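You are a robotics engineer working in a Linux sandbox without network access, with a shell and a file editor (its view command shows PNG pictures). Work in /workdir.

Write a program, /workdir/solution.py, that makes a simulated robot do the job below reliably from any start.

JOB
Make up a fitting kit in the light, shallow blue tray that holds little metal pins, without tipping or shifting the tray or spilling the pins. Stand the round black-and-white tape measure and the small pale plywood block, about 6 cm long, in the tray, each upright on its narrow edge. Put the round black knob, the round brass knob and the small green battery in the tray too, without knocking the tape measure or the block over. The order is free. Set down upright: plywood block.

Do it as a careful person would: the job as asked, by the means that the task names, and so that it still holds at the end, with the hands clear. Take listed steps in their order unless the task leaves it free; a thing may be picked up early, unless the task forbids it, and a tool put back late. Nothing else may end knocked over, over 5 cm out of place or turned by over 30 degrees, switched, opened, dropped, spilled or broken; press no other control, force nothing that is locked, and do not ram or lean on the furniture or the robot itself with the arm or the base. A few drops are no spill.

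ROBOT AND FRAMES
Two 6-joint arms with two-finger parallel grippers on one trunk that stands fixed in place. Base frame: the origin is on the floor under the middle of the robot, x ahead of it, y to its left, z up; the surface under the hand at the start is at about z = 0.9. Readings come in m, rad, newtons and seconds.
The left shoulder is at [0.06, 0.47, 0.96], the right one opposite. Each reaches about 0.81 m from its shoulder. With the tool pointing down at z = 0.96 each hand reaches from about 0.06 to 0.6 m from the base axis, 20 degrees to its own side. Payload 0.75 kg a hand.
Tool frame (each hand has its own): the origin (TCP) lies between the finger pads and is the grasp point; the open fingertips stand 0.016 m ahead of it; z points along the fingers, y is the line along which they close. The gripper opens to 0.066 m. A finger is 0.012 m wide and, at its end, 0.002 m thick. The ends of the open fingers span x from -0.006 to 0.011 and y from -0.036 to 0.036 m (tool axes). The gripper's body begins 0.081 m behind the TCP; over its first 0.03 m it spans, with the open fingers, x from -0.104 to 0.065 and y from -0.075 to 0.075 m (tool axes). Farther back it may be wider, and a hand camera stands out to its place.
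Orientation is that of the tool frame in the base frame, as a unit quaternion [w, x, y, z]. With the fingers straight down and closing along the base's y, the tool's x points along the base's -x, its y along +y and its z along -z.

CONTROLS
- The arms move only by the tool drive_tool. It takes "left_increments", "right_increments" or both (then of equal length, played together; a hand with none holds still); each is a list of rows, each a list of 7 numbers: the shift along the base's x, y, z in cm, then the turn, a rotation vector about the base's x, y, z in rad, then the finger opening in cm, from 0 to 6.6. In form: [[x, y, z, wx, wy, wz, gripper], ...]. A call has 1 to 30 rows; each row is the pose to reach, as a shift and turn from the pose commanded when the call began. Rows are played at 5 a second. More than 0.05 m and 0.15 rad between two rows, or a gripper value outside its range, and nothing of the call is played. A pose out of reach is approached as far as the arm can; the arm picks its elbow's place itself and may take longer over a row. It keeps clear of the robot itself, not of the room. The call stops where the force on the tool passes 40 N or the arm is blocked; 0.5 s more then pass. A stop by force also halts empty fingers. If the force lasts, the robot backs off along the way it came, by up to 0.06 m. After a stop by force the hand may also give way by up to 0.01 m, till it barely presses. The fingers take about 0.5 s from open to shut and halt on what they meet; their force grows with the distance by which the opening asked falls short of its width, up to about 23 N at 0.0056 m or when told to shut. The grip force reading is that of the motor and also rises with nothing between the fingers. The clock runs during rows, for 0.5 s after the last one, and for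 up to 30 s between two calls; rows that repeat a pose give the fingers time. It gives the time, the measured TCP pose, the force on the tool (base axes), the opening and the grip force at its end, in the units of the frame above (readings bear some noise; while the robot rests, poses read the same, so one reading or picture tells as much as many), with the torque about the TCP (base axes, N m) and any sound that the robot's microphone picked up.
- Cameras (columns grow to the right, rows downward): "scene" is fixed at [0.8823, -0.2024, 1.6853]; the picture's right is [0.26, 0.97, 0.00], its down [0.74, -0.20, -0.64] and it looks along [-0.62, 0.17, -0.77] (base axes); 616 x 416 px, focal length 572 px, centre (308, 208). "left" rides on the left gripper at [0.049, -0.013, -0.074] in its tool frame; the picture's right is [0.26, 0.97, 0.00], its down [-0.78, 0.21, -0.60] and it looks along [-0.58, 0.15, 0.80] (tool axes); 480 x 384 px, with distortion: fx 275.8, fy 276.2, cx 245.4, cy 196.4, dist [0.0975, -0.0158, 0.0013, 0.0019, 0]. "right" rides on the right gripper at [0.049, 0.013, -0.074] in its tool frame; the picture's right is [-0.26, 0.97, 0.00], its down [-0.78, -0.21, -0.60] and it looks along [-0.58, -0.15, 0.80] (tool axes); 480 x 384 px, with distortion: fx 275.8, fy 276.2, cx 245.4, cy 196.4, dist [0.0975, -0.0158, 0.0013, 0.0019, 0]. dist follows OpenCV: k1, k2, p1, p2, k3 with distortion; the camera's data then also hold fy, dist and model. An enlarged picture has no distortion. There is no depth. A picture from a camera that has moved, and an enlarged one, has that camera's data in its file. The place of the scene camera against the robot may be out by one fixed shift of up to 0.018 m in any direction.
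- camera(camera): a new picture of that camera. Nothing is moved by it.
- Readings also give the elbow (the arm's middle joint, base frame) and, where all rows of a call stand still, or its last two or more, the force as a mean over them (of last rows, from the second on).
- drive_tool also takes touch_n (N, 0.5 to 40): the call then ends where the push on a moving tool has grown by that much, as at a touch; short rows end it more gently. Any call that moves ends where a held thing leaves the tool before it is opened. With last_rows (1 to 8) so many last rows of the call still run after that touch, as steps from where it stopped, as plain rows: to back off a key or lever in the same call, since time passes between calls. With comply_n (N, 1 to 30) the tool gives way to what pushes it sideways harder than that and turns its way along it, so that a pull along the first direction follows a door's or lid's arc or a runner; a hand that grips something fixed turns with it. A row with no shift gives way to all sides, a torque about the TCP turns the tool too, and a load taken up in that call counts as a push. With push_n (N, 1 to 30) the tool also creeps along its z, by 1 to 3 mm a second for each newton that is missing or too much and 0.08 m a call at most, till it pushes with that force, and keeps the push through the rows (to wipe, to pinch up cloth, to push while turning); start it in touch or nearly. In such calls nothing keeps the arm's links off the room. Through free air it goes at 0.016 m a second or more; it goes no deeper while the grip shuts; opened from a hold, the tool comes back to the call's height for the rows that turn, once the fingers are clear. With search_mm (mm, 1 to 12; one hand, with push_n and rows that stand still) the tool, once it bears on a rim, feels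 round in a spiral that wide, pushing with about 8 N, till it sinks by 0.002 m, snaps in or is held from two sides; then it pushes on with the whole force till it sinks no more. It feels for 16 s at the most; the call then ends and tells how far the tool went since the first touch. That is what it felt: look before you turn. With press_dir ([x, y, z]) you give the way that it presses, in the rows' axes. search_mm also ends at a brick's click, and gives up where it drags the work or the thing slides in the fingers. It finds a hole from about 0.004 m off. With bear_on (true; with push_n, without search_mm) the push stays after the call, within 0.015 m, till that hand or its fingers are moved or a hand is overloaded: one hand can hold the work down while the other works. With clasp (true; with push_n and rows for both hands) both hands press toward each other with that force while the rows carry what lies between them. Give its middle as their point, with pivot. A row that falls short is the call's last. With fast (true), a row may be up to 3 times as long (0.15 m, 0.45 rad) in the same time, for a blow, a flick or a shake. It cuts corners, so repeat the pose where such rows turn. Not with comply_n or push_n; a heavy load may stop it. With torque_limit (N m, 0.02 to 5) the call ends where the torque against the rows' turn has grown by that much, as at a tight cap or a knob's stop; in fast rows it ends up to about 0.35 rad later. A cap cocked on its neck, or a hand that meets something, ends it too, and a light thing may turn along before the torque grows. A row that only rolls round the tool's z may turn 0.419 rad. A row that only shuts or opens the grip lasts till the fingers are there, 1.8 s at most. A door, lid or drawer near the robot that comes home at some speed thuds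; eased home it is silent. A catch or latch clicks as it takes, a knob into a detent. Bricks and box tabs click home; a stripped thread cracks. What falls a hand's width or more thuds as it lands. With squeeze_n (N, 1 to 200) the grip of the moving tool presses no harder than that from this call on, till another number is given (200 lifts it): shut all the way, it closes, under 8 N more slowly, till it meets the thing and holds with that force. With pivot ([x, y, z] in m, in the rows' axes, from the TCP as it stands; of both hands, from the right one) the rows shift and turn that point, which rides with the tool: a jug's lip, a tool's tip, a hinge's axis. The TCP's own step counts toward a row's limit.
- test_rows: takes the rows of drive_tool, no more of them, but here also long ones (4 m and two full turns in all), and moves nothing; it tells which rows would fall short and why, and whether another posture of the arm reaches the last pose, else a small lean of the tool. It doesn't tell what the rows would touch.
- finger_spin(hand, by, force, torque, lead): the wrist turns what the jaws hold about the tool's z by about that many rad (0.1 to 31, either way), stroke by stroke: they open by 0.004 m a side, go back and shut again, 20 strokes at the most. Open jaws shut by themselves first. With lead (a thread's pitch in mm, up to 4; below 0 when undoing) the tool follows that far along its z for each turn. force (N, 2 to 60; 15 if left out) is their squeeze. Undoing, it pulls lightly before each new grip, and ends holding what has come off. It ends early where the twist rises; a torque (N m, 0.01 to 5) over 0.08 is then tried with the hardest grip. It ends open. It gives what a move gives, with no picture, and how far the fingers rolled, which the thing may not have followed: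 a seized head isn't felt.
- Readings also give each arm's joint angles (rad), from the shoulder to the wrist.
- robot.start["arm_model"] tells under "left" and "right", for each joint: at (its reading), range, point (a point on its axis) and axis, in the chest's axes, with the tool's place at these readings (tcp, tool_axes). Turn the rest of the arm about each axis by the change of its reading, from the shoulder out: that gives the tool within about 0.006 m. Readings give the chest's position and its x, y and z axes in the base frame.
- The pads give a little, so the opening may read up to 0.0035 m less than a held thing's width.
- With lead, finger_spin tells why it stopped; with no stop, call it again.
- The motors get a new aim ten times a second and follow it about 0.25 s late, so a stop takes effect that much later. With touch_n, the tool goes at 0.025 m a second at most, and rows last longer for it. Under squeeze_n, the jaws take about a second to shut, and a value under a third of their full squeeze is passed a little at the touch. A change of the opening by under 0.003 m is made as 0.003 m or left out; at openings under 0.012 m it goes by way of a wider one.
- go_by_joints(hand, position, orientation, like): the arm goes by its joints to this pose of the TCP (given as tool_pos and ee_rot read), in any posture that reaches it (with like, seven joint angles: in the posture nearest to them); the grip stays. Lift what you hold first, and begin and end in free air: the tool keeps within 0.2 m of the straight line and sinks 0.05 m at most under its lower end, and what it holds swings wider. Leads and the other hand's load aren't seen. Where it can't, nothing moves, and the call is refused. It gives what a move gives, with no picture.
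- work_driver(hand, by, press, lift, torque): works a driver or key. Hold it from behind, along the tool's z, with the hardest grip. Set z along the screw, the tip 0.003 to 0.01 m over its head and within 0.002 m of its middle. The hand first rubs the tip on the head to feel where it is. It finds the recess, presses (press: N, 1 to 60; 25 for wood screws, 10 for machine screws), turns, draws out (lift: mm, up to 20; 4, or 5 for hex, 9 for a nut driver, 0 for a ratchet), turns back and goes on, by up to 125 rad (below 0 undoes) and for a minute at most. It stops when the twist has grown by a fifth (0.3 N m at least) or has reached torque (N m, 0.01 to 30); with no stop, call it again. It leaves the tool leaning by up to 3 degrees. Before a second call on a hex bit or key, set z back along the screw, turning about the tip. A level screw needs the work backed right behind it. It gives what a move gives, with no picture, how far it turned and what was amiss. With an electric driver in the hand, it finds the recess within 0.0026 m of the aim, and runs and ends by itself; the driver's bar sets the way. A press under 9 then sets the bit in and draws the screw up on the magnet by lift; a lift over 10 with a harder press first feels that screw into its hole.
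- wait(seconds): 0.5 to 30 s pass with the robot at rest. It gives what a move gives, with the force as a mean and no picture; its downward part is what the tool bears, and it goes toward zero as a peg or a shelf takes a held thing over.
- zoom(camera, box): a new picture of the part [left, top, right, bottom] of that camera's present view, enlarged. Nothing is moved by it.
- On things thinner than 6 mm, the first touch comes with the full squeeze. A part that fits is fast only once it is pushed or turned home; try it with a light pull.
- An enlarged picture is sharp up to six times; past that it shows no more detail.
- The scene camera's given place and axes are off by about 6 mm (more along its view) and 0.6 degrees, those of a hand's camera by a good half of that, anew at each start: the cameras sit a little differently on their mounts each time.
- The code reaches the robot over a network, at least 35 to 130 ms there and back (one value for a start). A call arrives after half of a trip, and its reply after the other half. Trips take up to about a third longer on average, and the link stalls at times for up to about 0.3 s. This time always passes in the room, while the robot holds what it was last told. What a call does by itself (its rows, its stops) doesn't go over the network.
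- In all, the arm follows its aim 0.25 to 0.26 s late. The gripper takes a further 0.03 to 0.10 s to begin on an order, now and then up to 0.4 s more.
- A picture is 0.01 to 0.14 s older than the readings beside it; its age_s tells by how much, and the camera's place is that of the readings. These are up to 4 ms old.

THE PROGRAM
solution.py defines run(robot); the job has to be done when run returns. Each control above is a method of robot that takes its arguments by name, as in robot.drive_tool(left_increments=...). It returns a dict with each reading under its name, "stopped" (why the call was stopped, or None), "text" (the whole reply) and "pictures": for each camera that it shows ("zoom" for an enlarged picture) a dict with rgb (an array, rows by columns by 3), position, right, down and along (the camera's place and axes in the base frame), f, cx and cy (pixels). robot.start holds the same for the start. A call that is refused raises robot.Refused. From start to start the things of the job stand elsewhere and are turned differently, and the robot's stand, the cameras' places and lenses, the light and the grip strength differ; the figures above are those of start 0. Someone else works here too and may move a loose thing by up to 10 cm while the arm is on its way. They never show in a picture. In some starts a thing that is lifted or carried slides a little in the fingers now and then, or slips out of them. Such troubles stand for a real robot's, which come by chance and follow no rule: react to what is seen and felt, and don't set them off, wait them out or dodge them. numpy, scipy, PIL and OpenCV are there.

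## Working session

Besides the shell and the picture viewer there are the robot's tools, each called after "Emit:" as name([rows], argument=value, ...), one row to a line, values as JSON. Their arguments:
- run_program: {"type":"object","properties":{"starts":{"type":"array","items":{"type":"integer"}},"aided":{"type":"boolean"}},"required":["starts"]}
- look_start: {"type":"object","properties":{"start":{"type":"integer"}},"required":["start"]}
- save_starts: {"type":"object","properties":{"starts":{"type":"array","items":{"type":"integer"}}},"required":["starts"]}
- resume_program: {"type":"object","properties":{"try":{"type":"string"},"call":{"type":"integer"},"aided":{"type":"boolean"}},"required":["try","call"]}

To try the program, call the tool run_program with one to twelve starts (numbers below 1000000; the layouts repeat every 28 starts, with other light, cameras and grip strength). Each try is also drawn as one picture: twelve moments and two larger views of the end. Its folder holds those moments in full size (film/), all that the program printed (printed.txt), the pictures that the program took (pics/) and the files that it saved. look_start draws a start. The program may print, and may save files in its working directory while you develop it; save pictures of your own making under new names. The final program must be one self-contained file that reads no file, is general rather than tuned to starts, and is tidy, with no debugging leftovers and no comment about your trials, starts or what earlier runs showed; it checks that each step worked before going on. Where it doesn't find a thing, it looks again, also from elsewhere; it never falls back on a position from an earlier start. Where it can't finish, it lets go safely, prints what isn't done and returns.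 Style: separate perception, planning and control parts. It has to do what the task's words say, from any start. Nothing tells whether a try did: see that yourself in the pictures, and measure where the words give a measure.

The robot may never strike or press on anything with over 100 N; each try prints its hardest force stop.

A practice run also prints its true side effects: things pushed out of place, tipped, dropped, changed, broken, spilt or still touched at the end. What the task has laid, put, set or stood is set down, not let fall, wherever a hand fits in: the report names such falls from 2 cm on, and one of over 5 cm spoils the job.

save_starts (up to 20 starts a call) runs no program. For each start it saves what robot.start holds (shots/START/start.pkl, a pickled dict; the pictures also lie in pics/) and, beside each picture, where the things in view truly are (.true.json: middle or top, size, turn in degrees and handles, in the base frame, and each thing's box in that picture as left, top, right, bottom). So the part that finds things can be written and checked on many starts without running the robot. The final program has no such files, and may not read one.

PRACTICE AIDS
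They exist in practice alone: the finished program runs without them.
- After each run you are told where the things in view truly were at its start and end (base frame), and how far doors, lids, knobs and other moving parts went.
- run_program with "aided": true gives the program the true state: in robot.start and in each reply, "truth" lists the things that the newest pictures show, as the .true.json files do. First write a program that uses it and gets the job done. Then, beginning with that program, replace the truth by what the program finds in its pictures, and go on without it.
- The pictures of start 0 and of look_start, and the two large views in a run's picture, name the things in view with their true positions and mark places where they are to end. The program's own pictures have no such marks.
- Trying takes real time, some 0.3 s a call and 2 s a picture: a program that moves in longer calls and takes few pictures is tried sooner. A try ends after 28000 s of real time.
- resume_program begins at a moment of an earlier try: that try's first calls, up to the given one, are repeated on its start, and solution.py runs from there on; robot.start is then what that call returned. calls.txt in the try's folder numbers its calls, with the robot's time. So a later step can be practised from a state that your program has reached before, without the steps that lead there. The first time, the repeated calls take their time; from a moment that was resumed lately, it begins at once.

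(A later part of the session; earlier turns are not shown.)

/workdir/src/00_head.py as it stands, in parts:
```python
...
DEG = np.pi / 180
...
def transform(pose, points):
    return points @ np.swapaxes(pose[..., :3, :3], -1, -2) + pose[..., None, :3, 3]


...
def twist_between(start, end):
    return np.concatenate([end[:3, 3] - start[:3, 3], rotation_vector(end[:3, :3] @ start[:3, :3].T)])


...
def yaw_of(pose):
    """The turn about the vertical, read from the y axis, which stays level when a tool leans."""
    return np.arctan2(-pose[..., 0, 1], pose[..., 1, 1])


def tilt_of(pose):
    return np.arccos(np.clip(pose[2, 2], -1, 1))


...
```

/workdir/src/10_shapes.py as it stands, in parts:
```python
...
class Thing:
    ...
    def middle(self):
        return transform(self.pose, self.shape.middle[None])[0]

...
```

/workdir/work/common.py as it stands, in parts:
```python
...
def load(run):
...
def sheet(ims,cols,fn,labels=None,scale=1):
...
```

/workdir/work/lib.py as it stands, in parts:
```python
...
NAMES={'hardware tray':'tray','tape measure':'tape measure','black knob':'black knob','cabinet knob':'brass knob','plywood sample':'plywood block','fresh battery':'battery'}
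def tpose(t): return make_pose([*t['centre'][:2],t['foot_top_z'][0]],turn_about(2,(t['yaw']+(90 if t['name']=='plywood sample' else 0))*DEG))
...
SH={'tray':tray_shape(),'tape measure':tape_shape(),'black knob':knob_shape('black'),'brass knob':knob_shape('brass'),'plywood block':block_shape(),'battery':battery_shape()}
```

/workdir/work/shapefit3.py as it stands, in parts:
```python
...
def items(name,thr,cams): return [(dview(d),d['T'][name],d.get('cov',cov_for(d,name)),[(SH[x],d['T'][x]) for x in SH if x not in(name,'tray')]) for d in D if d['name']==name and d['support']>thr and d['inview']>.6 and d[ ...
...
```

View /workdir/runs/006_start5/film.png

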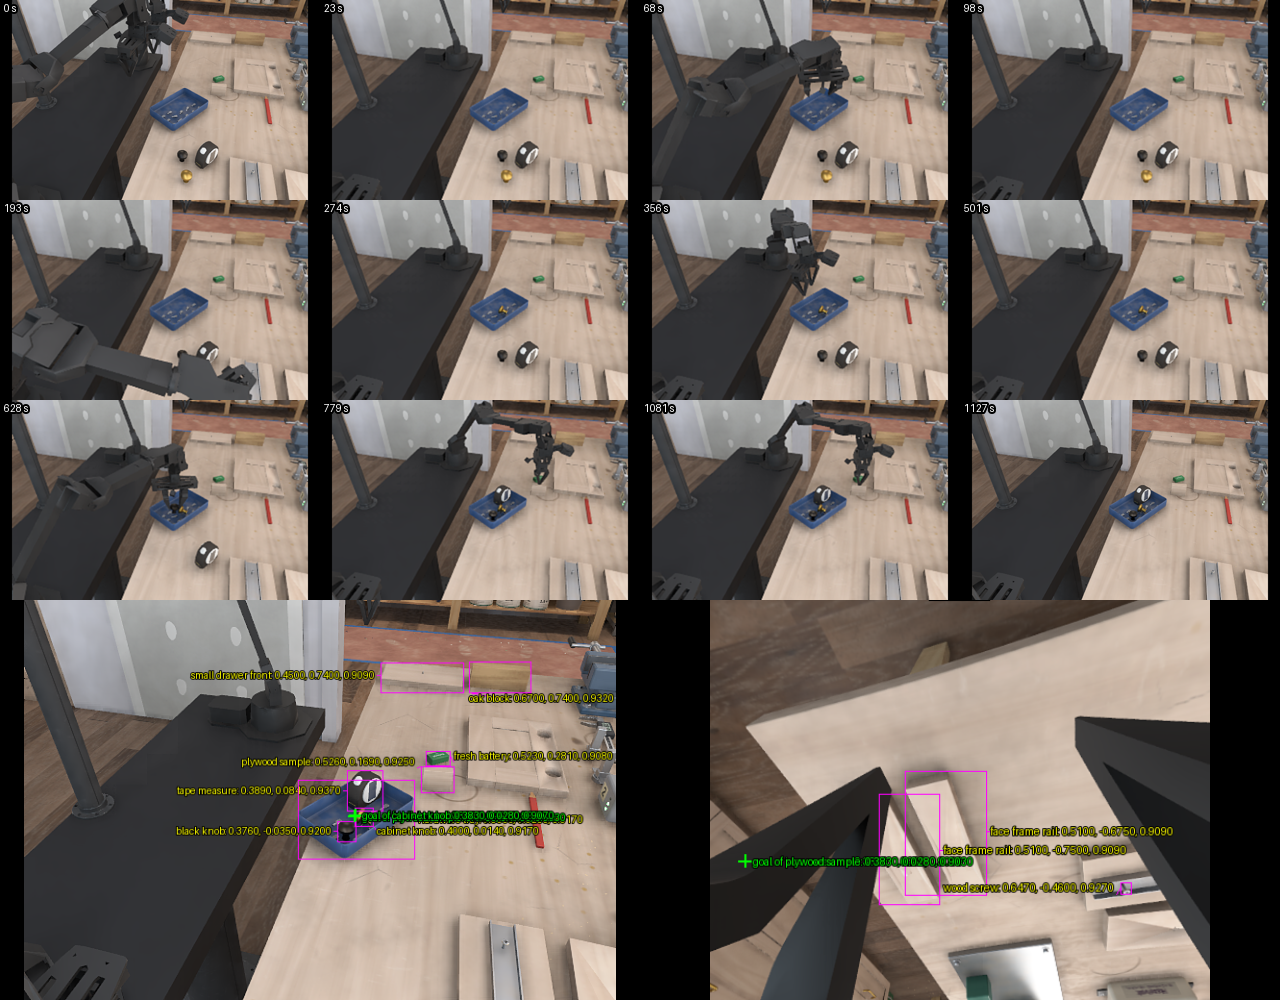

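```bash
cd /workdir/work; cat > ana.py <<'E'
from lib import *
run=sys.argv[1]; lo=float(sys.argv[2]) if len(sys.argv)>2 else 0; hi=float(sys.argv[3]) if len(sys.argv)>3 else 1e9
show=set((sys.argv[4] if len(sys.argv)>4 else 'truth,transfer,release,open,track,search,load').split(','))
L=load(run); T={}; t=0; n=0; TT={}
SN={'tray':'tray','tape measure':'tape','black knob':'blk','brass knob':'brs','plywood block':'ply','battery':'bat'}
for name,k,o in L:
    if name!='note':
        n+=1; t=o.get('time_s',t)
    on=lo<=t<=hi
    for x in o.get('truth',[]):
        if x['name'] in NAMES and 'centre' in x:
            nm=NAMES[x['name']]; v=np.array([*np.array(x['centre'])*1000,x.get('yaw',0),x.get('tilt',0)])
            if nm in T and np.abs(v-T[nm]).max()>0.9 and on and 'truth' in show: print(f'{t:6.1f} #{n-1} TRUE {nm}',v,'d',v-T[nm])
            if nm not in T or np.abs(v-T[nm]).max()>0.9: T[nm]=v
            TT[nm]=tpose(x)
    if name=='drive_tool' and on and 'drive' in show:
        h='left' if 'left_increments' in k else 'right'
        print(f'{t:6.1f} #{n-1} drive',h,len(k[h+'_increments']),np.array(o[h+'_tool_pos'])*1000,np.array(o[h+'_wrist_force']),o[h+'_width'],o['stopped'])
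    if name in('camera','zoom') and on and 'pic' in show: print(f'{t:6.1f} #{n-1}',name,k)
    if name=='note' and on and k['tag'] in show:
        g=k['tag']
        if g=='transfer': print(f'{t:6.1f} #{n-1} TRANSFER',k['name'],k['hand'],'into' if k['into'] else 'STOPOVER','src',k['source'][:3,3]*1000,'tgt',k['target'][:3,3]*1000,round(yaw_of(k['target'])/DEG),'lean',round(np.arccos(-k['grip'][2,2])/DEG))
        elif g in('release','load'):
            P=k['tool']@k['load']; print(f'{t:6.1f} #{n-1}',g,k['name'],P[:3,3]*1000,'mid',transform(P,SH[k['name']].middle[None])[0]*1000,'tilt',round(tilt_of(P)/DEG,1),'w',round(k['width']*1000,1), 'slide',twist_between(l0,k['load'])*[1e3,1e3,1e3,57,57,57] if g=='load' else '')
        elif g=='load0': l0=k['load']
        elif g=='open': print(f'{t:6.1f} #{n-1} open',k['hand'],round(k['to']*1000,1),round(k['width']*1000,1))
        elif g=='move': print(f'{t:6.1f} #{n-1} move',k['hand'],k['speed'],k['pose'][:3,3]*1000,'err',k['err']*[1e3,1e3,1e3,57,57,57])
        elif g=='track': print(f'{t:6.1f} #{n-1} track',k['hand'],'moved',k['moved'],' '.join(f"{SN[a]}{'' if c else '?'}{s or ''}{(P[:3,3]-TT[a][:3,3])*1000}" for a,(s,P,c) in k['est'].items() if a in TT))
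        elif g=='search': print(f'{t:6.1f} #{n-1} search',k['name'],k['ok'],k['est'] and (k['est'][0],k['est'][1][:3,3]*1000))
        elif g=='confirm': print(f'{t:6.1f} #{n-1} confirm',k['name'],k['cam'],k['ok'])
    if name=='note' and k['tag']=='load0': l0=k['load']
if 'time' in show:
    import collections; R=collections.defaultdict(list)
    for name,k,o in L:
        if '_real' in k: R[name].append(k['_real'])
    print({a:(len(b),round(sum(b))) for a,b in R.items()})
E
python ana.py 006_start5 0 300 truth,transfer,release,open,track,search,load,move,time
```

```text
   5.2 #1 move left 0.16 [ 300.4  600.  1119. ] err [ 0.2 -0.  -1.1  0.  -0.1  0.1]
  10.4 #2 move right 0.16 [ 299.7 -598.6 1119.6] err [-0.5  1.4 -0.9  0.1  0.   0.2]
  10.4 #15 search tray True (0, array([385.9,  24.4, 900. ]))
  10.4 #19 search tape measure True (0, array([ 507.8, -189.4,  900. ]))
  10.4 #22 search plywood block True (0, array([523.3, 171.7, 900. ]))
  10.4 #25 search battery True (0, array([520.3, 283.1, 900. ]))
  10.4 #27 search brass knob True (0, array([ 458.7, -273.2,  900. ]))
  10.4 #28 search black knob True (0, array([ 435.2, -204.7,  900. ]))
  29.6 #29 move left 0.16 [ 403.4   74.1 1046. ] err [-0.7  0.5  6.3 -0.2 -0.4 -0.1]
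  38.4 #33 move left 0.16 [ 303.    -6.6 1032.4] err [ 0.1  0.5 -2.1  0.3  0.   0.1]
  44.2 #36 move left 0.16 [ 360.    94.4 1030. ] err [-0.2 -2.1  0.9 -0.2 -0.1 -0.1]
  48.0 #39 move left 0.16 [ 421.5   90.4 1026.9] err [-0.4 -1.  -2.2  0.   0.4 -0.2]
  56.0 #43 move left 0.16 [ 303.5   15.4 1027.9] err [ 1.2  0.3 -1.2  0.2 -0.1 -0.3]
  62.5 #46 move left 0.16 [ 299.8  599.1 1122. ] err [-0.4 -0.9  1.9  0.4 -0.1 -0.1]
  68.1 #47 move right 0.16 [ 398.   -49.  1034.1] err [ 0.3 -0.3 -0.7 -0.1 -0.   0.1]
  74.7 #50 move right 0.16 [ 319.    17.1 1034.7] err [ 0.6 -1.   1.1 -0.1 -0.1  0. ]
  78.0 #53 move right 0.16 [ 289.4  -46.6 1032.6] err [-0.2  0.1  0.3 -0.   0.   0.1]
  83.1 #56 move right 0.16 [ 427.   -91.5 1032.3] err [-0.2  0.2  0.1 -0.1  0.  -0. ]
  91.2 #60 move right 0.16 [ 271.6   42.7 1035.1] err [-1.   0.   3.   0.   0.1  0. ]
  98.4 #63 move right 0.16 [ 301.9 -600.1 1120.2] err [ 1.7 -0.1  0.1 -0.1 -0.4 -0. ]
  98.4 #69 track None moved [] tray[-0.9  0.8  0. ] tape[-1.  -2.2  0. ] ply[ 0.2 -0.4 -0. ] bat[ 0.3 -2.  -0. ] brs[-1.1 -1.7 -0. ] blk[-1.  -1.6 -0. ]
  98.4 #69 TRANSFER black knob right into src [ 441.  -208.6  900. ] tgt [377.9  10.5 903.3] 21 lean 15
 125.3 #70 TRUE brass knob [ 534. -321.  913.  -97.   70.] d [ 68. -46.  -3. -25.  70.]
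 125.3 #70 move right 0.16 [ 431.6 -212.3  970.7] err [-1.6 -1.1 -2.1 -0.3  0.3 -0.2]
 125.3 #81 search brass knob True (1, array([ 524.9, -318.2,  899.6]))
 125.3 #82 track right moved ['brass knob'] tray[-1.3  1.2  0.4] tape[-1.7 -0.4 -0.2] ply[-0.5 -0.2 -0. ] bat[-0.2 -2.3 -0. ] brs1[-9.6  3.6 12.6] blk[-1.9  0.4 -0.2]
 129.7 #83 move right 0.05 [ 433.2 -212.3  973.9] err [ 0.9  0.1 -0.4 -0.1 -0.1 -0. ]
 134.3 #84 move right 0.16 [ 300.2 -600.4 1122.2] err [ 0.  -0.4  2.1 -0.  -0.4  0. ]
 134.3 #90 track None moved [] tray[-1.3  1.2  0.4] tape[-1.7 -0.4 -0.2] ply[-0.5 -0.2 -0. ] bat[-0.2 -2.4 -0. ] brs1[-9.8  4.1 12.1] blk[-1.9  0.3 -0.2]
 134.3 #90 TRANSFER brass knob right into src [ 524.2 -316.9  899.1] tgt [384.9   9.1 903.7] -180 lean 15
 158.3 #91 move right 0.16 [ 535.1 -328.8  972.7] err [-2.8 -1.9  1.2 -0.1 -0.  -0.3]
 158.3 #98 track right moved ['brass knob'] tray[-1.3  1.1  0.5] tape[-1.7 -0.4 -0.2] ply[-0.6 -0.3 -0.1] bat[-0.2 -2.5 -0. ] brs1[-7.  11.5 10.6] blk[-1.9  0.3 -0.2]
 160.9 #99 move right 0.05 [ 535.  -328.8  976.1] err [-0.  -0.1  0.8  0.  -0.   0.1]
 165.1 #100 move right 0.16 [ 301.  -600.1 1118.1] err [ 0.8 -0.1 -2.   0.1  0.5 -0.2]
 165.1 #106 track None moved [] tray[-1.2  0.9  0.5] tape[-1.5 -0.5 -0.2] ply[-0.5 -0.4 -0.1] bat[-0.1 -2.8 -0. ] brs1[-8.  12.  12.7] blk[-1.8  0.2 -0.3]
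 165.1 #106 TRANSFER brass knob right into src [ 526.  -309.   899.7] tgt [384.7   8.8 903.8] -179 lean 15
 193.2 #107 move right 0.16 [ 532.2 -344.2  979.8] err [-0.5  0.4 -1.3  0.3  0.1  0.1]
 193.2 #114 track right moved [] tray[-1.4  1.   0.5] tape[-1.7 -0.5 -0.2] ply[-0.6 -0.4 -0.1] bat[-0.1 -2.7 -0. ] brs1[-8.6 11.9 11.3] blk[-1.9  0.2 -0.3]
 195.7 #115 open right 46.0 45.9
 197.8 #116 move right 0.05 [ 533.2 -340.9  952.2] err [ 0.7 -0.7 -2.5  0.   0.2 -0.1]
 199.6 #117 move right 0.04 [ 531.8 -338.3  950.9] err [-0.1 -0.4  0.1  0.1  0.   0.2]
 201.8 #118 move right 0.05 [ 528.  -324.1  925.9] err [-0.2  0.3 -1.5  0.   0.2 -0.2]
 203.7 #119 move right 0.02 [ 527.7 -319.8  923. ] err [ 0.6  0.1  3.3 -0.   0.2 -0.1]
 205.5 #120 move right 0.04 [ 527.3 -320.   923.8] err [ 0.3 -0.1  4.2  0.3 -0.  -0.3]
 207.3 #121 move right 0.04 [ 527.5 -320.4  923.2] err [ 0.5 -0.5  3.5  0.3 -0.2 -0.4]
 209.0 #122 move right 0.04 [ 528.  -320.   923.6] err [ 1.  -0.1  3.9  0.  -0.5  0. ]
 210.8 #123 move right 0.04 [ 527.3 -320.1  923.1] err [ 0.3 -0.2  3.4  0.3 -0.3 -0.2]
 212.2 #124 TRUE brass knob [ 535. -321.  913.  -97.   70.] d [1. 0. 0. 0. 0.]
 212.2 #124 open right 0 30.3
 215.2 #125 TRUE brass knob [ 535. -321.  975.  -90.   67.] d [ 0.  0. 62.  7. -3.]
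 215.2 #125 move right 0.05 [ 528.5 -320.6  986.9] err [ 0.5  0.1  1.1 -0.2 -0.4  0.4]
 220.1 #126 TRUE brass knob [ 387.    9.  961. -148.  106.] d [-148.  330.  -14.  -58.   39.]
 220.1 #126 move right 0.12 [375.   10.1 968.4] err [-0.8  1.4 -3.5 -0.2 -0.2  0.6]
 220.1 #128 load brass knob [384.4  10.  941. ] mid [385.6  10.1 957. ] tilt 4.2 w 30.3 slide [ 0.1 -0.1  1.9  0.   4.3  0.2]
 220.1 #134 track right moved [] tray[-1.4  1.   0.5] tape[-1.7 -0.5 -0.2] ply[-0.6 -0.4 -0.1] bat[-0.1 -2.8 -0. ] blk[-1.9  0.2 -0.3]
 223.3 #135 TRUE brass knob [ 386.    8.  960. -154.  111.] d [-1. -1. -1. -6.  5.]
 223.3 #135 move right 0.04 [374.4   8.9 966.7] err [ 1.1  0.2 -1.7 -0.1 -0.2 -0.1]
 225.0 #136 TRUE brass knob [ 386.    6.  964. -154.  111.] d [ 0. -2.  4.  0.  0.]
 225.0 #136 move right 0.04 [374.1   7.5 970.3] err [ 0.8 -1.2  1.9 -0.2 -0.3  0.2]
 226.8 #137 TRUE brass knob [ 386.    8.  960. -153.  111.] d [ 0.  2. -4.  1.  0.]
 226.8 #137 move right 0.04 [374.   10.  967.2] err [ 0.7  1.2 -1.2  0.2 -0.1  0.1]
 228.6 #138 TRUE brass knob [ 386.    7.  963. -153.  111.] d [ 0. -1.  3.  0.  0.]
 228.6 #138 move right 0.04 [373.6   9.  970. ] err [ 0.3  0.3  1.5  0.1 -0.   0.1]
 230.9 #139 TRUE brass knob [ 386.    7.  929. -151.  107.] d [  0.   0. -34.   2.  -4.]
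 230.9 #139 move right 0.05 [373.2   7.8 937.4] err [-0.1 -1.  -2.1 -0.1 -0.  -0. ]
 230.9 #141 TRUE brass knob [ 386.    7.  930. -151.  107.] d [0. 0. 1. 0. 0.]
 230.9 #141 load brass knob [383.9   7.6 909.8] mid [384.6   7.7 925.8] tilt 2.7 w 30.3 slide [ 1.  -0.1  0.7  0.   2.7  0.1]
 233.1 #142 TRUE brass knob [ 386.    8.  929. -153.  110.] d [ 0.  1. -1. -2.  3.]
 233.1 #142 move right 0.04 [372.9   8.8 936.5] err [ 0.2 -0.  -0.3  0.1  0.1  0.1]
 235.1 #143 TRUE brass knob [ 386.    8.  923. -155.  110.] d [ 0.  0. -6. -2.  0.]
 235.1 #143 move right 0.02 [372.9   8.6 930.5] err [ 0.2 -0.2  0.7 -0.3 -0.2 -0.2]
 235.1 #143 release brass knob [385.    8.3 903.5] mid [384.9   8.4 919.5] tilt 0.3 w 30.3 slide 
 236.5 #144 TRUE brass knob [406.   7. 917. -42.  72.] d [ 20.  -1.  -6. 113. -38.]
 236.5 #144 open right 42.3 42.5
 238.6 #145 move right 0.05 [373.3   9.1 957.2] err [ 1.   0.3  1.9  0.1 -0.4  0.3]
 240.6 #146 move right 0.05 [372.5   8.1 971. ] err [-0.8 -1.  -3.1 -0.2  0.2 -0.1]
 246.8 #147 move right 0.16 [ 300.  -598.5 1119.6] err [-0.2  1.5 -0.5  0.3  0.2  0.1]
 248.2 #148 open right 66.0 65.5
 248.2 #155 search brass knob False (1, array([385. ,   8.3, 903.5]))
 248.2 #155 search brass knob False (1, array([385. ,   8.3, 903.5]))
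 248.2 #156 track None moved [] tray[-1.4  1.2  0. ] tape[-1.7 -1.2 -0.2] ply[-0.6 -0.8 -0.1] bat[-0.1 -3.1 -0. ] brs?1[-21.    1.3   9.5] blk[-2.  -0.5 -0.3]
 256.5 #157 move left 0.16 [ 393.7   46.5 1041.5] err [-0.4  0.4  6.7 -0.7 -0.3 -0.2]
 256.5 #158 search brass knob False (1, array([385. ,   8.3, 903.5]))
 265.8 #160 move left 0.16 [ 332.2    0.6 1026.2] err [ 0.3  0.4 -2.1  0.2  0.3 -0.1]
 265.8 #161 search brass knob True (2, array([403.9,   9.6, 904.4]))
 273.8 #162 move left 0.16 [ 300.5  599.8 1121.6] err [ 0.3 -0.2  1.5  0.5 -0.4  0.3]
 273.8 #162 TRANSFER battery left into src [522.9 278.  900. ] tgt [432.5  57.7 903.1] -124 lean 5
 290.7 #163 move left 0.16 [521.2 278.5 967.5] err [-1.1  1.  -4.4  0.2  0.9  0.2]
 290.7 #173 search brass knob False (2, array([403.3,   9.5, 904.5]))
 290.7 #173 search brass knob False (2, array([403.3,   9.5, 904.5]))
 290.7 #174 track left moved ['brass knob'] tray[-2.   1.3  0. ] tape[-1.6 -1.  -0.1] ply[-1.7 -0.1 -0.1] bat[-1.6 -1.7 -0.2] brs?2[-2.7  2.5 10.5] blk[-1.8 -0.5 -0.3]
 295.3 #175 move left 0.05 [524.9 276.6 972.5] err [ 0.9  0.5  0.1 -0.1 -0.  -0.1]
 299.6 #176 move left 0.16 [ 298.6  601.8 1119.5] err [-1.6  1.8 -0.6  0.3  0.   0.3]
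 299.6 #185 search brass knob False (2, array([403.3,   9.5, 904.5]))
 299.6 #185 search brass knob False (2, array([403.3,   9.5, 904.5]))
 299.6 #186 track None moved [] tray[-2.   1.2  0. ] tape[-1.6 -1.  -0.1] ply[-1.7 -0.  -0.1] bat[-1.6 -1.7 -0.2] brs?2[-2.7  2.5 10.5] blk[-1.8 -0.5 -0.3]
{'drive_tool': (199, 1087), 'zoom': (359, 224), 'camera': (79, 45)}
```

```bash
cd /workdir/work; python ana.py 006_start5 300 1200 truth,transfer,release,open,load | cut -c1-170; python ana.py 006_start5 98 126 drive,pic
```

```text
 315.9 #189 TRANSFER battery left into src [521.4 279.3 899.8] tgt [433.   60.5 903.1] -122 lean 0
 361.9 #216 TRANSFER battery left into src [521.4 279.4 899.8] tgt [432.9  59.2 903.1] -121 lean 5
 409.5 #241 TRANSFER battery left into src [521.5 279.5 899.8] tgt [432.4  59.7 903.1] -122 lean 0
 455.1 #265 TRANSFER battery left into src [521.5 279.6 899.8] tgt [433.3  59.5 903.1] -122 lean 5
 500.9 #291 TRANSFER battery left into src [521.6 279.7 899.8] tgt [433.   59.8 903.1] -122 lean 0
 547.2 #315 TRANSFER battery left into src [521.6 279.7 899.8] tgt [433.5  59.6 903.1] -122 lean 0
 594.4 #340 TRANSFER black knob right into src [ 440.3 -207.6  899.7] tgt [380.4 -43.3 903.6] 111 lean 5
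 607.5 #349 open right 46.0 45.5
 616.7 #354 TRUE black knob [ 442. -208.  916.  -17.    2.] d [ 0. -1.  0.  0.  2.]
 616.7 #354 open right 0 30.3
 619.3 #355 TRUE black knob [ 442. -208.  962.  -17.    2.] d [ 0.  0. 46.  0.  0.]
 624.5 #356 TRUE black knob [383. -44. 963.  89.   2.] d [-59. 164.   1. 106.   0.]
 624.5 #358 load black knob [381.  -45.7 947.6] mid [381.1 -45.  963.6] tilt 2.6 w 30.3 slide [ 2.3  0.6 -1.3 -1.2  2.2 -0.3]
 627.5 #365 TRUE black knob [381. -43. 960.  89.   2.] d [-2.  1. -3.  0.  0.]
 629.3 #366 TRUE black knob [382. -42. 962.  89.   2.] d [1. 1. 2. 0. 0.]
 631.6 #367 TRUE black knob [383. -42. 929.  89.   2.] d [  1.   0. -33.   0.   0.]
 631.6 #369 load black knob [381.2 -42.7 912.9] mid [381.4 -43.  928.9] tilt 1.4 w 30.3 slide [-0.3  0.2  1.  -0.4 -1.8  0.1]
 633.7 #370 TRUE black knob [382. -42. 926.  89.   1.] d [-1.  0. -3.  0. -1.]
 635.6 #371 TRUE black knob [382. -42. 920.  89.   1.] d [ 0.  0. -6.  0.  0.]
 635.6 #371 TRUE brass knob [406.   8. 917. -36.  72.] d [0. 1. 0. 6. 0.]
 635.6 #371 release black knob [380.6 -43.6 903.7] mid [380.7 -43.5 919.7] tilt 0.6 w 30.3 slide 
 637.0 #372 TRUE black knob [382. -42. 920.  89.   0.] d [ 0.  0.  0.  0. -1.]
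 637.0 #372 open right 42.3 42.5
 648.3 #376 open right 66.0 65.9
 670.4 #389 TRANSFER tape measure right into src [ 512.1 -191.3  899.8] tgt [394.8  75.8 903.1] -122 lean 30
 681.9 #398 open right 51.4 51.1
 691.5 #403 TRUE tape measure [ 514. -190.  934. -125.    0.] d [ 0.  0.  1.  0. -1.]
 691.5 #403 open right 0 31.4
 694.4 #404 TRUE tape measure [ 515. -192.  973. -125.    1.] d [ 1. -2. 39.  0.  1.]
 698.5 #405 TRUE tape measure [ 397.   76.  968. -122.    1.] d [-118.  268.   -5.    3.    0.]
 698.5 #405 TRUE tray [383.  28. 917.  58.   0.] d [-7.  9.  0.  0.  0.]
 698.5 #405 TRUE black knob [376. -35. 920.  90.   0.] d [-6.  7.  0.  1.  0.]
 698.5 #405 TRUE brass knob [400.  14. 917. -36.  72.] d [-6.  6.  0.  0.  0.]
 698.5 #407 load tape measure [395.2  76.2 933.2] mid [394.   75.2 967.6] tilt 2.1 w 31.4 slide [ 2.1 -0.8  7.6  1.1 -2.7  0.2]
 702.8 #415 TRUE tape measure [ 388.   84.  959. -121.    1.] d [-9.  8. -9.  1.  0.]
 704.5 #416 TRUE tape measure [ 389.   83.  954. -121.    1.] d [ 1. -1. -5.  0.  0.]
 706.3 #417 TRUE tape measure [ 390.   85.  958. -121.    1.] d [1. 2. 4. 0. 0.]
 708.3 #418 TRUE tape measure [ 390.   84.  938. -121.    1.] d [  0.  -1. -20.   0.   0.]
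 708.3 #420 load tape measure [388.1  84.1 903. ] mid [386.8  82.6 937.3] tilt 2.9 w 31.4 slide [ 2.4  0.2  6.1 -0.1 -1.7 -0.1]
 710.7 #421 TRUE tape measure [ 388.   83.  940. -122.    1.] d [-2. -1.  2. -1.  0.]
 712.5 #422 TRUE tape measure [ 388.   83.  939. -121.    1.] d [ 0.  0. -1.  1.  0.]
 714.3 #423 TRUE tape measure [ 390.   83.  942. -122.    1.] d [ 2.  0.  3. -1.  0.]
 716.2 #424 TRUE tape measure [ 389.   83.  943. -122.    2.] d [-1.  0.  1.  0.  1.]
 718.1 #425 TRUE tape measure [ 389.   83.  940. -122.    1.] d [ 0.  0. -3.  0. -1.]
 718.1 #425 release tape measure [386.7  83.7 905.5] mid [385.3  82.  939.9] tilt 3.2 w 31.4 slide 
 719.5 #426 TRUE tape measure [ 389.   84.  937. -122.    1.] d [ 0.  1. -3.  0.  0.]
 719.5 #426 open right 43.4 43.7
 731.9 #430 open right 66.0 65.5
 771.1 #450 TRANSFER plywood block left into src [524.7 168.5 899.8] tgt [324.6   5.  903.3] 56 lean 5
 826.1 #477 TRANSFER plywood block left into src [524.7 168.5 899.8] tgt [332.6  15.9 903.3] 55 lean 5
 864.2 #500 TRANSFER plywood block left into src [524.7 168.5 899.9] tgt [332.7  15.5 903.3] 57 lean 5
 916.2 #527 TRANSFER plywood block left into src [524.7 168.4 899.9] tgt [332.3  15.  903.4] 57 lean 5
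 967.2 #554 TRANSFER plywood block left into src [524.7 168.4 899.9] tgt [333.6  16.5 903.4] 56 lean 5
1019.1 #581 TRANSFER plywood block left into src [524.7 168.4 899.9] tgt [333.6  16.5 903.4] 56 lean 5
1072.6 #609 TRANSFER plywood block left into src [524.7 168.4 899.9] tgt [333.6  16.5 903.4] 56 lean 5
  98.4 #63 drive right 30 [ 299.1 -605.3 1120.2] [ 3.5 -1.6  5.4] 0.0659 None
  98.4 #64 zoom {'camera': 'scene', 'box': [241, 159, 443, 296], '_real': 0.5386912822723389}
  98.4 #65 zoom {'camera': 'scene', 'box': [321, 269, 487, 381], '_real': 0.4358060359954834}
  98.4 #66 zoom {'camera': 'scene', 'box': [373, 148, 485, 224], '_real': 0.44310760498046875}
  98.4 #67 zoom {'camera': 'scene', 'box': [375, 120, 487, 196], '_real': 0.39115166664123535}
  98.4 #68 zoom {'camera': 'scene', 'box': [304, 325, 421, 404], '_real': 0.4031195640563965}
  98.4 #69 zoom {'camera': 'scene', 'box': [298, 284, 410, 360], '_real': 0.4192941188812256}
 125.3 #70 drive right 20 [ 438.  -210.9  972.1] [-9.4 -7.5 -5.2] 0.0659 None
 125.3 #71 camera {'camera': 'right', '_real': 0.6110074520111084}
 125.3 #72 zoom {'camera': 'scene', 'box': [241, 159, 443, 296], '_real': 0.47414374351501465}
 125.3 #73 zoom {'camera': 'scene', 'box': [321, 269, 487, 381], '_real': 0.4170565605163574}
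 125.3 #74 zoom {'camera': 'scene', 'box': [373, 148, 485, 224], '_real': 0.5045630931854248}
 125.3 #75 zoom {'camera': 'scene', 'box': [375, 120, 487, 196], '_real': 0.5075409412384033}
 125.3 #76 zoom {'camera': 'scene', 'box': [304, 325, 421, 404], '_real': 0.4207725524902344}
 125.3 #77 zoom {'camera': 'scene', 'box': [210, 227, 490, 416], '_real': 0.46820664405822754}
 125.3 #78 zoom {'camera': 'scene', 'box': [353, 340, 465, 416], '_real': 0.8203451633453369}
 125.3 #79 zoom {'camera': 'scene', 'box': [355, 340, 467, 416], '_real': 0.63283371925354}
 125.3 #80 zoom {'camera': 'scene', 'box': [354, 340, 466, 416], '_real': 0.6313161849975586}
 125.3 #81 zoom {'camera': 'scene', 'box': [354, 340, 466, 416], '_real': 0.602074384689331}
 125.3 #82 zoom {'camera': 'scene', 'box': [298, 284, 410, 360], '_real': 0.5350420475006104}
```

```bash
cd /workdir/work; python ana.py 006_start5 675 735 truth,transfer,release,open,load,drive,move | cut -c1-170; cat ../runs/006_start5/printed.txt | head -5; ls ../runs/006_start5/pics | head -3;  ls ../runs/006_start5/pics | wc -l
```

```text
 679.6 #390 drive right 20 [ 494.6 -211.7  999.9] [-9.1 -4.7 -4.2] 0.0659 None
 679.6 #390 move right 0.16 [ 494.4 -216.1 1005.8] err [-0.6 -0.6 -1.  -0.1  0.2  0. ]
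 681.9 #398 drive right 3 [ 494.9 -211.5 1000.3] [-2.5 -0.9 -0.5] 0.0511 None
 681.9 #398 open right 51.4 51.1
 683.7 #399 drive right 6 [ 495.9 -207.1  991. ] [1.9 1.5 1.4] 0.0511 None
 683.7 #399 move right 0.05 [ 496.4 -211.6  997.7] err [-0.2  1.5  0.3  0.1 -0.1  0.2]
 685.5 #400 drive right 6 [ 497.  -205.2  986.1] [-1.1 -0.4  0.8] 0.0511 None
 685.5 #400 move right 0.04 [ 498.  -210.2  992.9] err [-0.4  0.5  0.7  0.  -0.   0.1]
 687.8 #401 drive right 9 [ 507.8 -190.6  956. ] [-7.7 -4.8 -2.6] 0.0511 None
 687.8 #401 move right 0.05 [ 508.2 -197.   961.2] err [-0.5 -0.9 -0.1 -0.2 -0.1 -0.1]
 690.2 #402 drive right 9 [ 510.9 -184.7  945.9] [-1.8 -0.7 -0.3] 0.0511 None
 690.2 #402 move right 0.02 [ 512.2 -191.6  951.7] err [ 0.1 -0.3  0.7 -0.2 -0.  -0.1]
 691.5 #403 TRUE tape measure [ 514. -190.  934. -125.    0.] d [ 0.  0.  1.  0. -1.]
 691.5 #403 drive right 3 [ 510.9 -184.6  946. ] [-2.7 -1.7 -0.8] 0.0314 None
 691.5 #403 open right 0 31.4
 694.4 #404 TRUE tape measure [ 515. -192.  973. -125.    1.] d [ 1. -2. 39.  0.  1.]
 694.4 #404 drive right 10 [ 512.8 -187.5  985.3] [ 3.2  2.9 -1.9] 0.0314 None
 694.4 #404 move right 0.05 [ 513.2 -191.8  991.8] err [ 1.1 -0.5 -6.4 -0.3  0.4  0.2]
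 698.5 #405 TRUE tape measure [ 397.   76.  968. -122.    1.] d [-118.  268.   -5.    3.    0.]
 698.5 #405 TRUE tray [383.  28. 917.  58.   0.] d [-7.  9.  0.  0.  0.]
 698.5 #405 TRUE black knob [376. -35. 920.  90.   0.] d [-6.  7.  0.  1.  0.]
 698.5 #405 TRUE brass knob [400.  14. 917. -36.  72.] d [-6.  6.  0.  0.  0.]
 698.5 #405 drive right 18 [397.1  80.2 991.7] [-3.6 -7.1 -5.4] 0.0314 None
 698.5 #405 move right 0.12 [393.9  75.7 992.9] err [-1.  -0.2 -6.6 -0.6  0.4 -0. ]
 698.5 #407 load tape measure [395.2  76.2 933.2] mid [394.   75.2 967.6] tilt 2.1 w 31.4 slide [ 2.1 -0.8  7.6  1.1 -2.7  0.2]
 702.8 #415 TRUE tape measure [ 388.   84.  959. -121.    1.] d [-9.  8. -9.  1.  0.]
 702.8 #415 drive right 7 [388.5  87.8 989.8] [-12.9 -23.6 -10.5] 0.0314 None
 702.8 #415 move right 0.04 [386.1  83.1 990.7] err [-0.7 -0.7 -2.1 -0.3  0.4  0.1]
 704.5 #416 TRUE tape measure [ 389.   83.  954. -121.    1.] d [ 1. -1. -5.  0.  0.]
 704.5 #416 drive right 6 [388.7  87.6 984.6] [ 6.2 12.   1.1] 0.0314 None
 704.5 #416 move right 0.04 [386.6  82.9 987.1] err [-0.2 -0.9 -5.8 -0.4  0.3  0. ]
 706.3 #417 TRUE tape measure [ 390.   85.  958. -121.    1.] d [1. 2. 4. 0. 0.]
 706.3 #417 drive right 6 [389.5  88.7 988.6] [10.2 18.4  4.2] 0.0314 None
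 706.3 #417 move right 0.04 [387.3  84.1 991. ] err [ 0.5  0.3 -1.9  0.1 -0.   0. ]
 708.3 #418 TRUE tape measure [ 390.   84.  938. -121.    1.] d [  0.  -1. -20.   0.   0.]
 708.3 #418 drive right 7 [389.2  88.5 968.8] [10.5 21.9  6.5] 0.0314 None
 708.3 #418 move right 0.05 [387.3  83.4 969.2] err [ 0.5 -0.4 -3.4 -0.2  0.   0.1]
 708.3 #420 load tape measure [388.1  84.1 903. ] mid [386.8  82.6 937.3] tilt 2.9 w 31.4 slide [ 2.4  0.2  6.1 -0.1 -1.7 -0.1]
 710.7 #421 TRUE tape measure [ 388.   83.  940. -122.    1.] d [-2. -1.  2. -1.  0.]
 710.7 #421 drive right 7 [387.6  87.9 970.2] [ 3.9  8.3 -0.8] 0.0314 None
 710.7 #421 move right 0.04 [384.8  83.  971.5] err [-1.4  0.1 -5.8 -0.6  0.4  0. ]
 712.5 #422 TRUE tape measure [ 388.   83.  939. -121.    1.] d [ 0.  0. -1.  1.  0.]
 712.5 #422 drive right 6 [387.5  87.9 969.6] [ 4.3  9.1 -1.5] 0.0314 None
 712.5 #422 move right 0.04 [384.9  83.2 972. ] err [-1.3  0.2 -5.4 -0.5  0.3  0.1]
 714.3 #423 TRUE tape measure [ 390.   83.  942. -122.    1.] d [ 2.  0.  3. -1.  0.]
 714.3 #423 drive right 6 [389.4  88.1 973.2] [11.1 19.2  4.2] 0.0314 None
 714.3 #423 move right 0.04 [387.2  83.2 974.8] err [ 1.   0.2 -2.6 -0.2  0.  -0. ]
 716.2 #424 TRUE tape measure [ 389.   83.  943. -122.    2.] d [-1.  0.  1.  0.  1.]
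 716.2 #424 drive right 6 [388.7  87.7 973.4] [ 4.8  7.5 -1. ] 0.0314 None
 716.2 #424 move right 0.04 [386.4  82.6 974. ] err [ 0.2 -0.3 -3.4 -0.   0.1 -0. ]
 718.1 #425 TRUE tape measure [ 389.   83.  940. -122.    1.] d [ 0.  0. -3.  0. -1.]
 718.1 #425 drive right 6 [388.2  87.8 971. ] [-10.8 -15.4  -7.4] 0.0314 None
 718.1 #425 move right 0.02 [385.7  82.7 971.7] err [-0.5 -0.2  1.3 -0.1  0.2  0. ]
 718.1 #425 release tape measure [386.7  83.7 905.5] mid [385.3  82.  939.9] tilt 3.2 w 31.4 slide 
 719.5 #426 TRUE tape measure [ 389.   84.  937. -122.    1.] d [ 0.  1. -3.  0.  0.]
 719.5 #426 drive right 3 [388.   88.4 972.2] [-3.3 -4.5 -0.8] 0.0437 None
 719.5 #426 open right 43.4 43.7
 721.9 #427 drive right 8 [ 388.7   88.  1000.7] [10.4 16.3  5.5] 0.0437 None
 721.9 #427 move right 0.05 [ 386.4   83.6 1002.3] err [ 0.3  0.5  4.   0.3 -0.2 -0. ]
 724.0 #428 drive right 7 [ 389.    87.9 1011.8] [10.7 19.6  6.8] 0.0437 None
 724.0 #428 move right 0.05 [ 386.6   84.  1013.5] err [ 0.2  0.4  0.7  0.2 -0.1 -0. ]
 730.6 #429 drive right 30 [ 294.5 -601.6 1122.8] [ 2.4 -1.2  4.6] 0.0437 None
 730.6 #429 move right 0.16 [ 300.6 -599.6 1124.7] err [ 0.4  0.4  4.6 -0.6 -1.1  0.2]
 731.9 #430 drive right 3 [ 294.4 -601.5 1122.5] [-1.7 -1.1  1. ] 0.0655 None
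 731.9 #430 open right 66.0 65.5
Setback: the brass knob is no longer where it was.
Setback: the brass knob is no longer where it was.
Setback: the brass knob is no longer where it was.
Setback: the brass knob is no longer where it was.
Setback: the brass knob is no longer where it was.
000_left.json
000_left.png
000_right.json
882
```

```bash
cd /workdir/work; cat > pics.py <<'E'
from common import *
import sys
L=[x for x in load(sys.argv[1]) if x[0]!='note']
ids=[]
for a in sys.argv[3:]:
    if '-' in a: p,q=a.split('-'); ids+=list(range(int(p),int(q)+1))
    else: ids.append(int(a))
ims=[];lab=[]
for i in ids:
    if i<len(L):
        for c,p in L[i][2].get('pictures',{}).items(): ims.append(p['rgb']); lab.append(f'{i} {c}')
sheet(ims,int(sys.argv[2]),'p.png',lab,scale=min(1,1850/(int(sys.argv[2])*max(i.shape[1] for i in ims))))
E
python pics.py 006_start5 3 391 406 407 419 420 114
```

```text
(no output)
```

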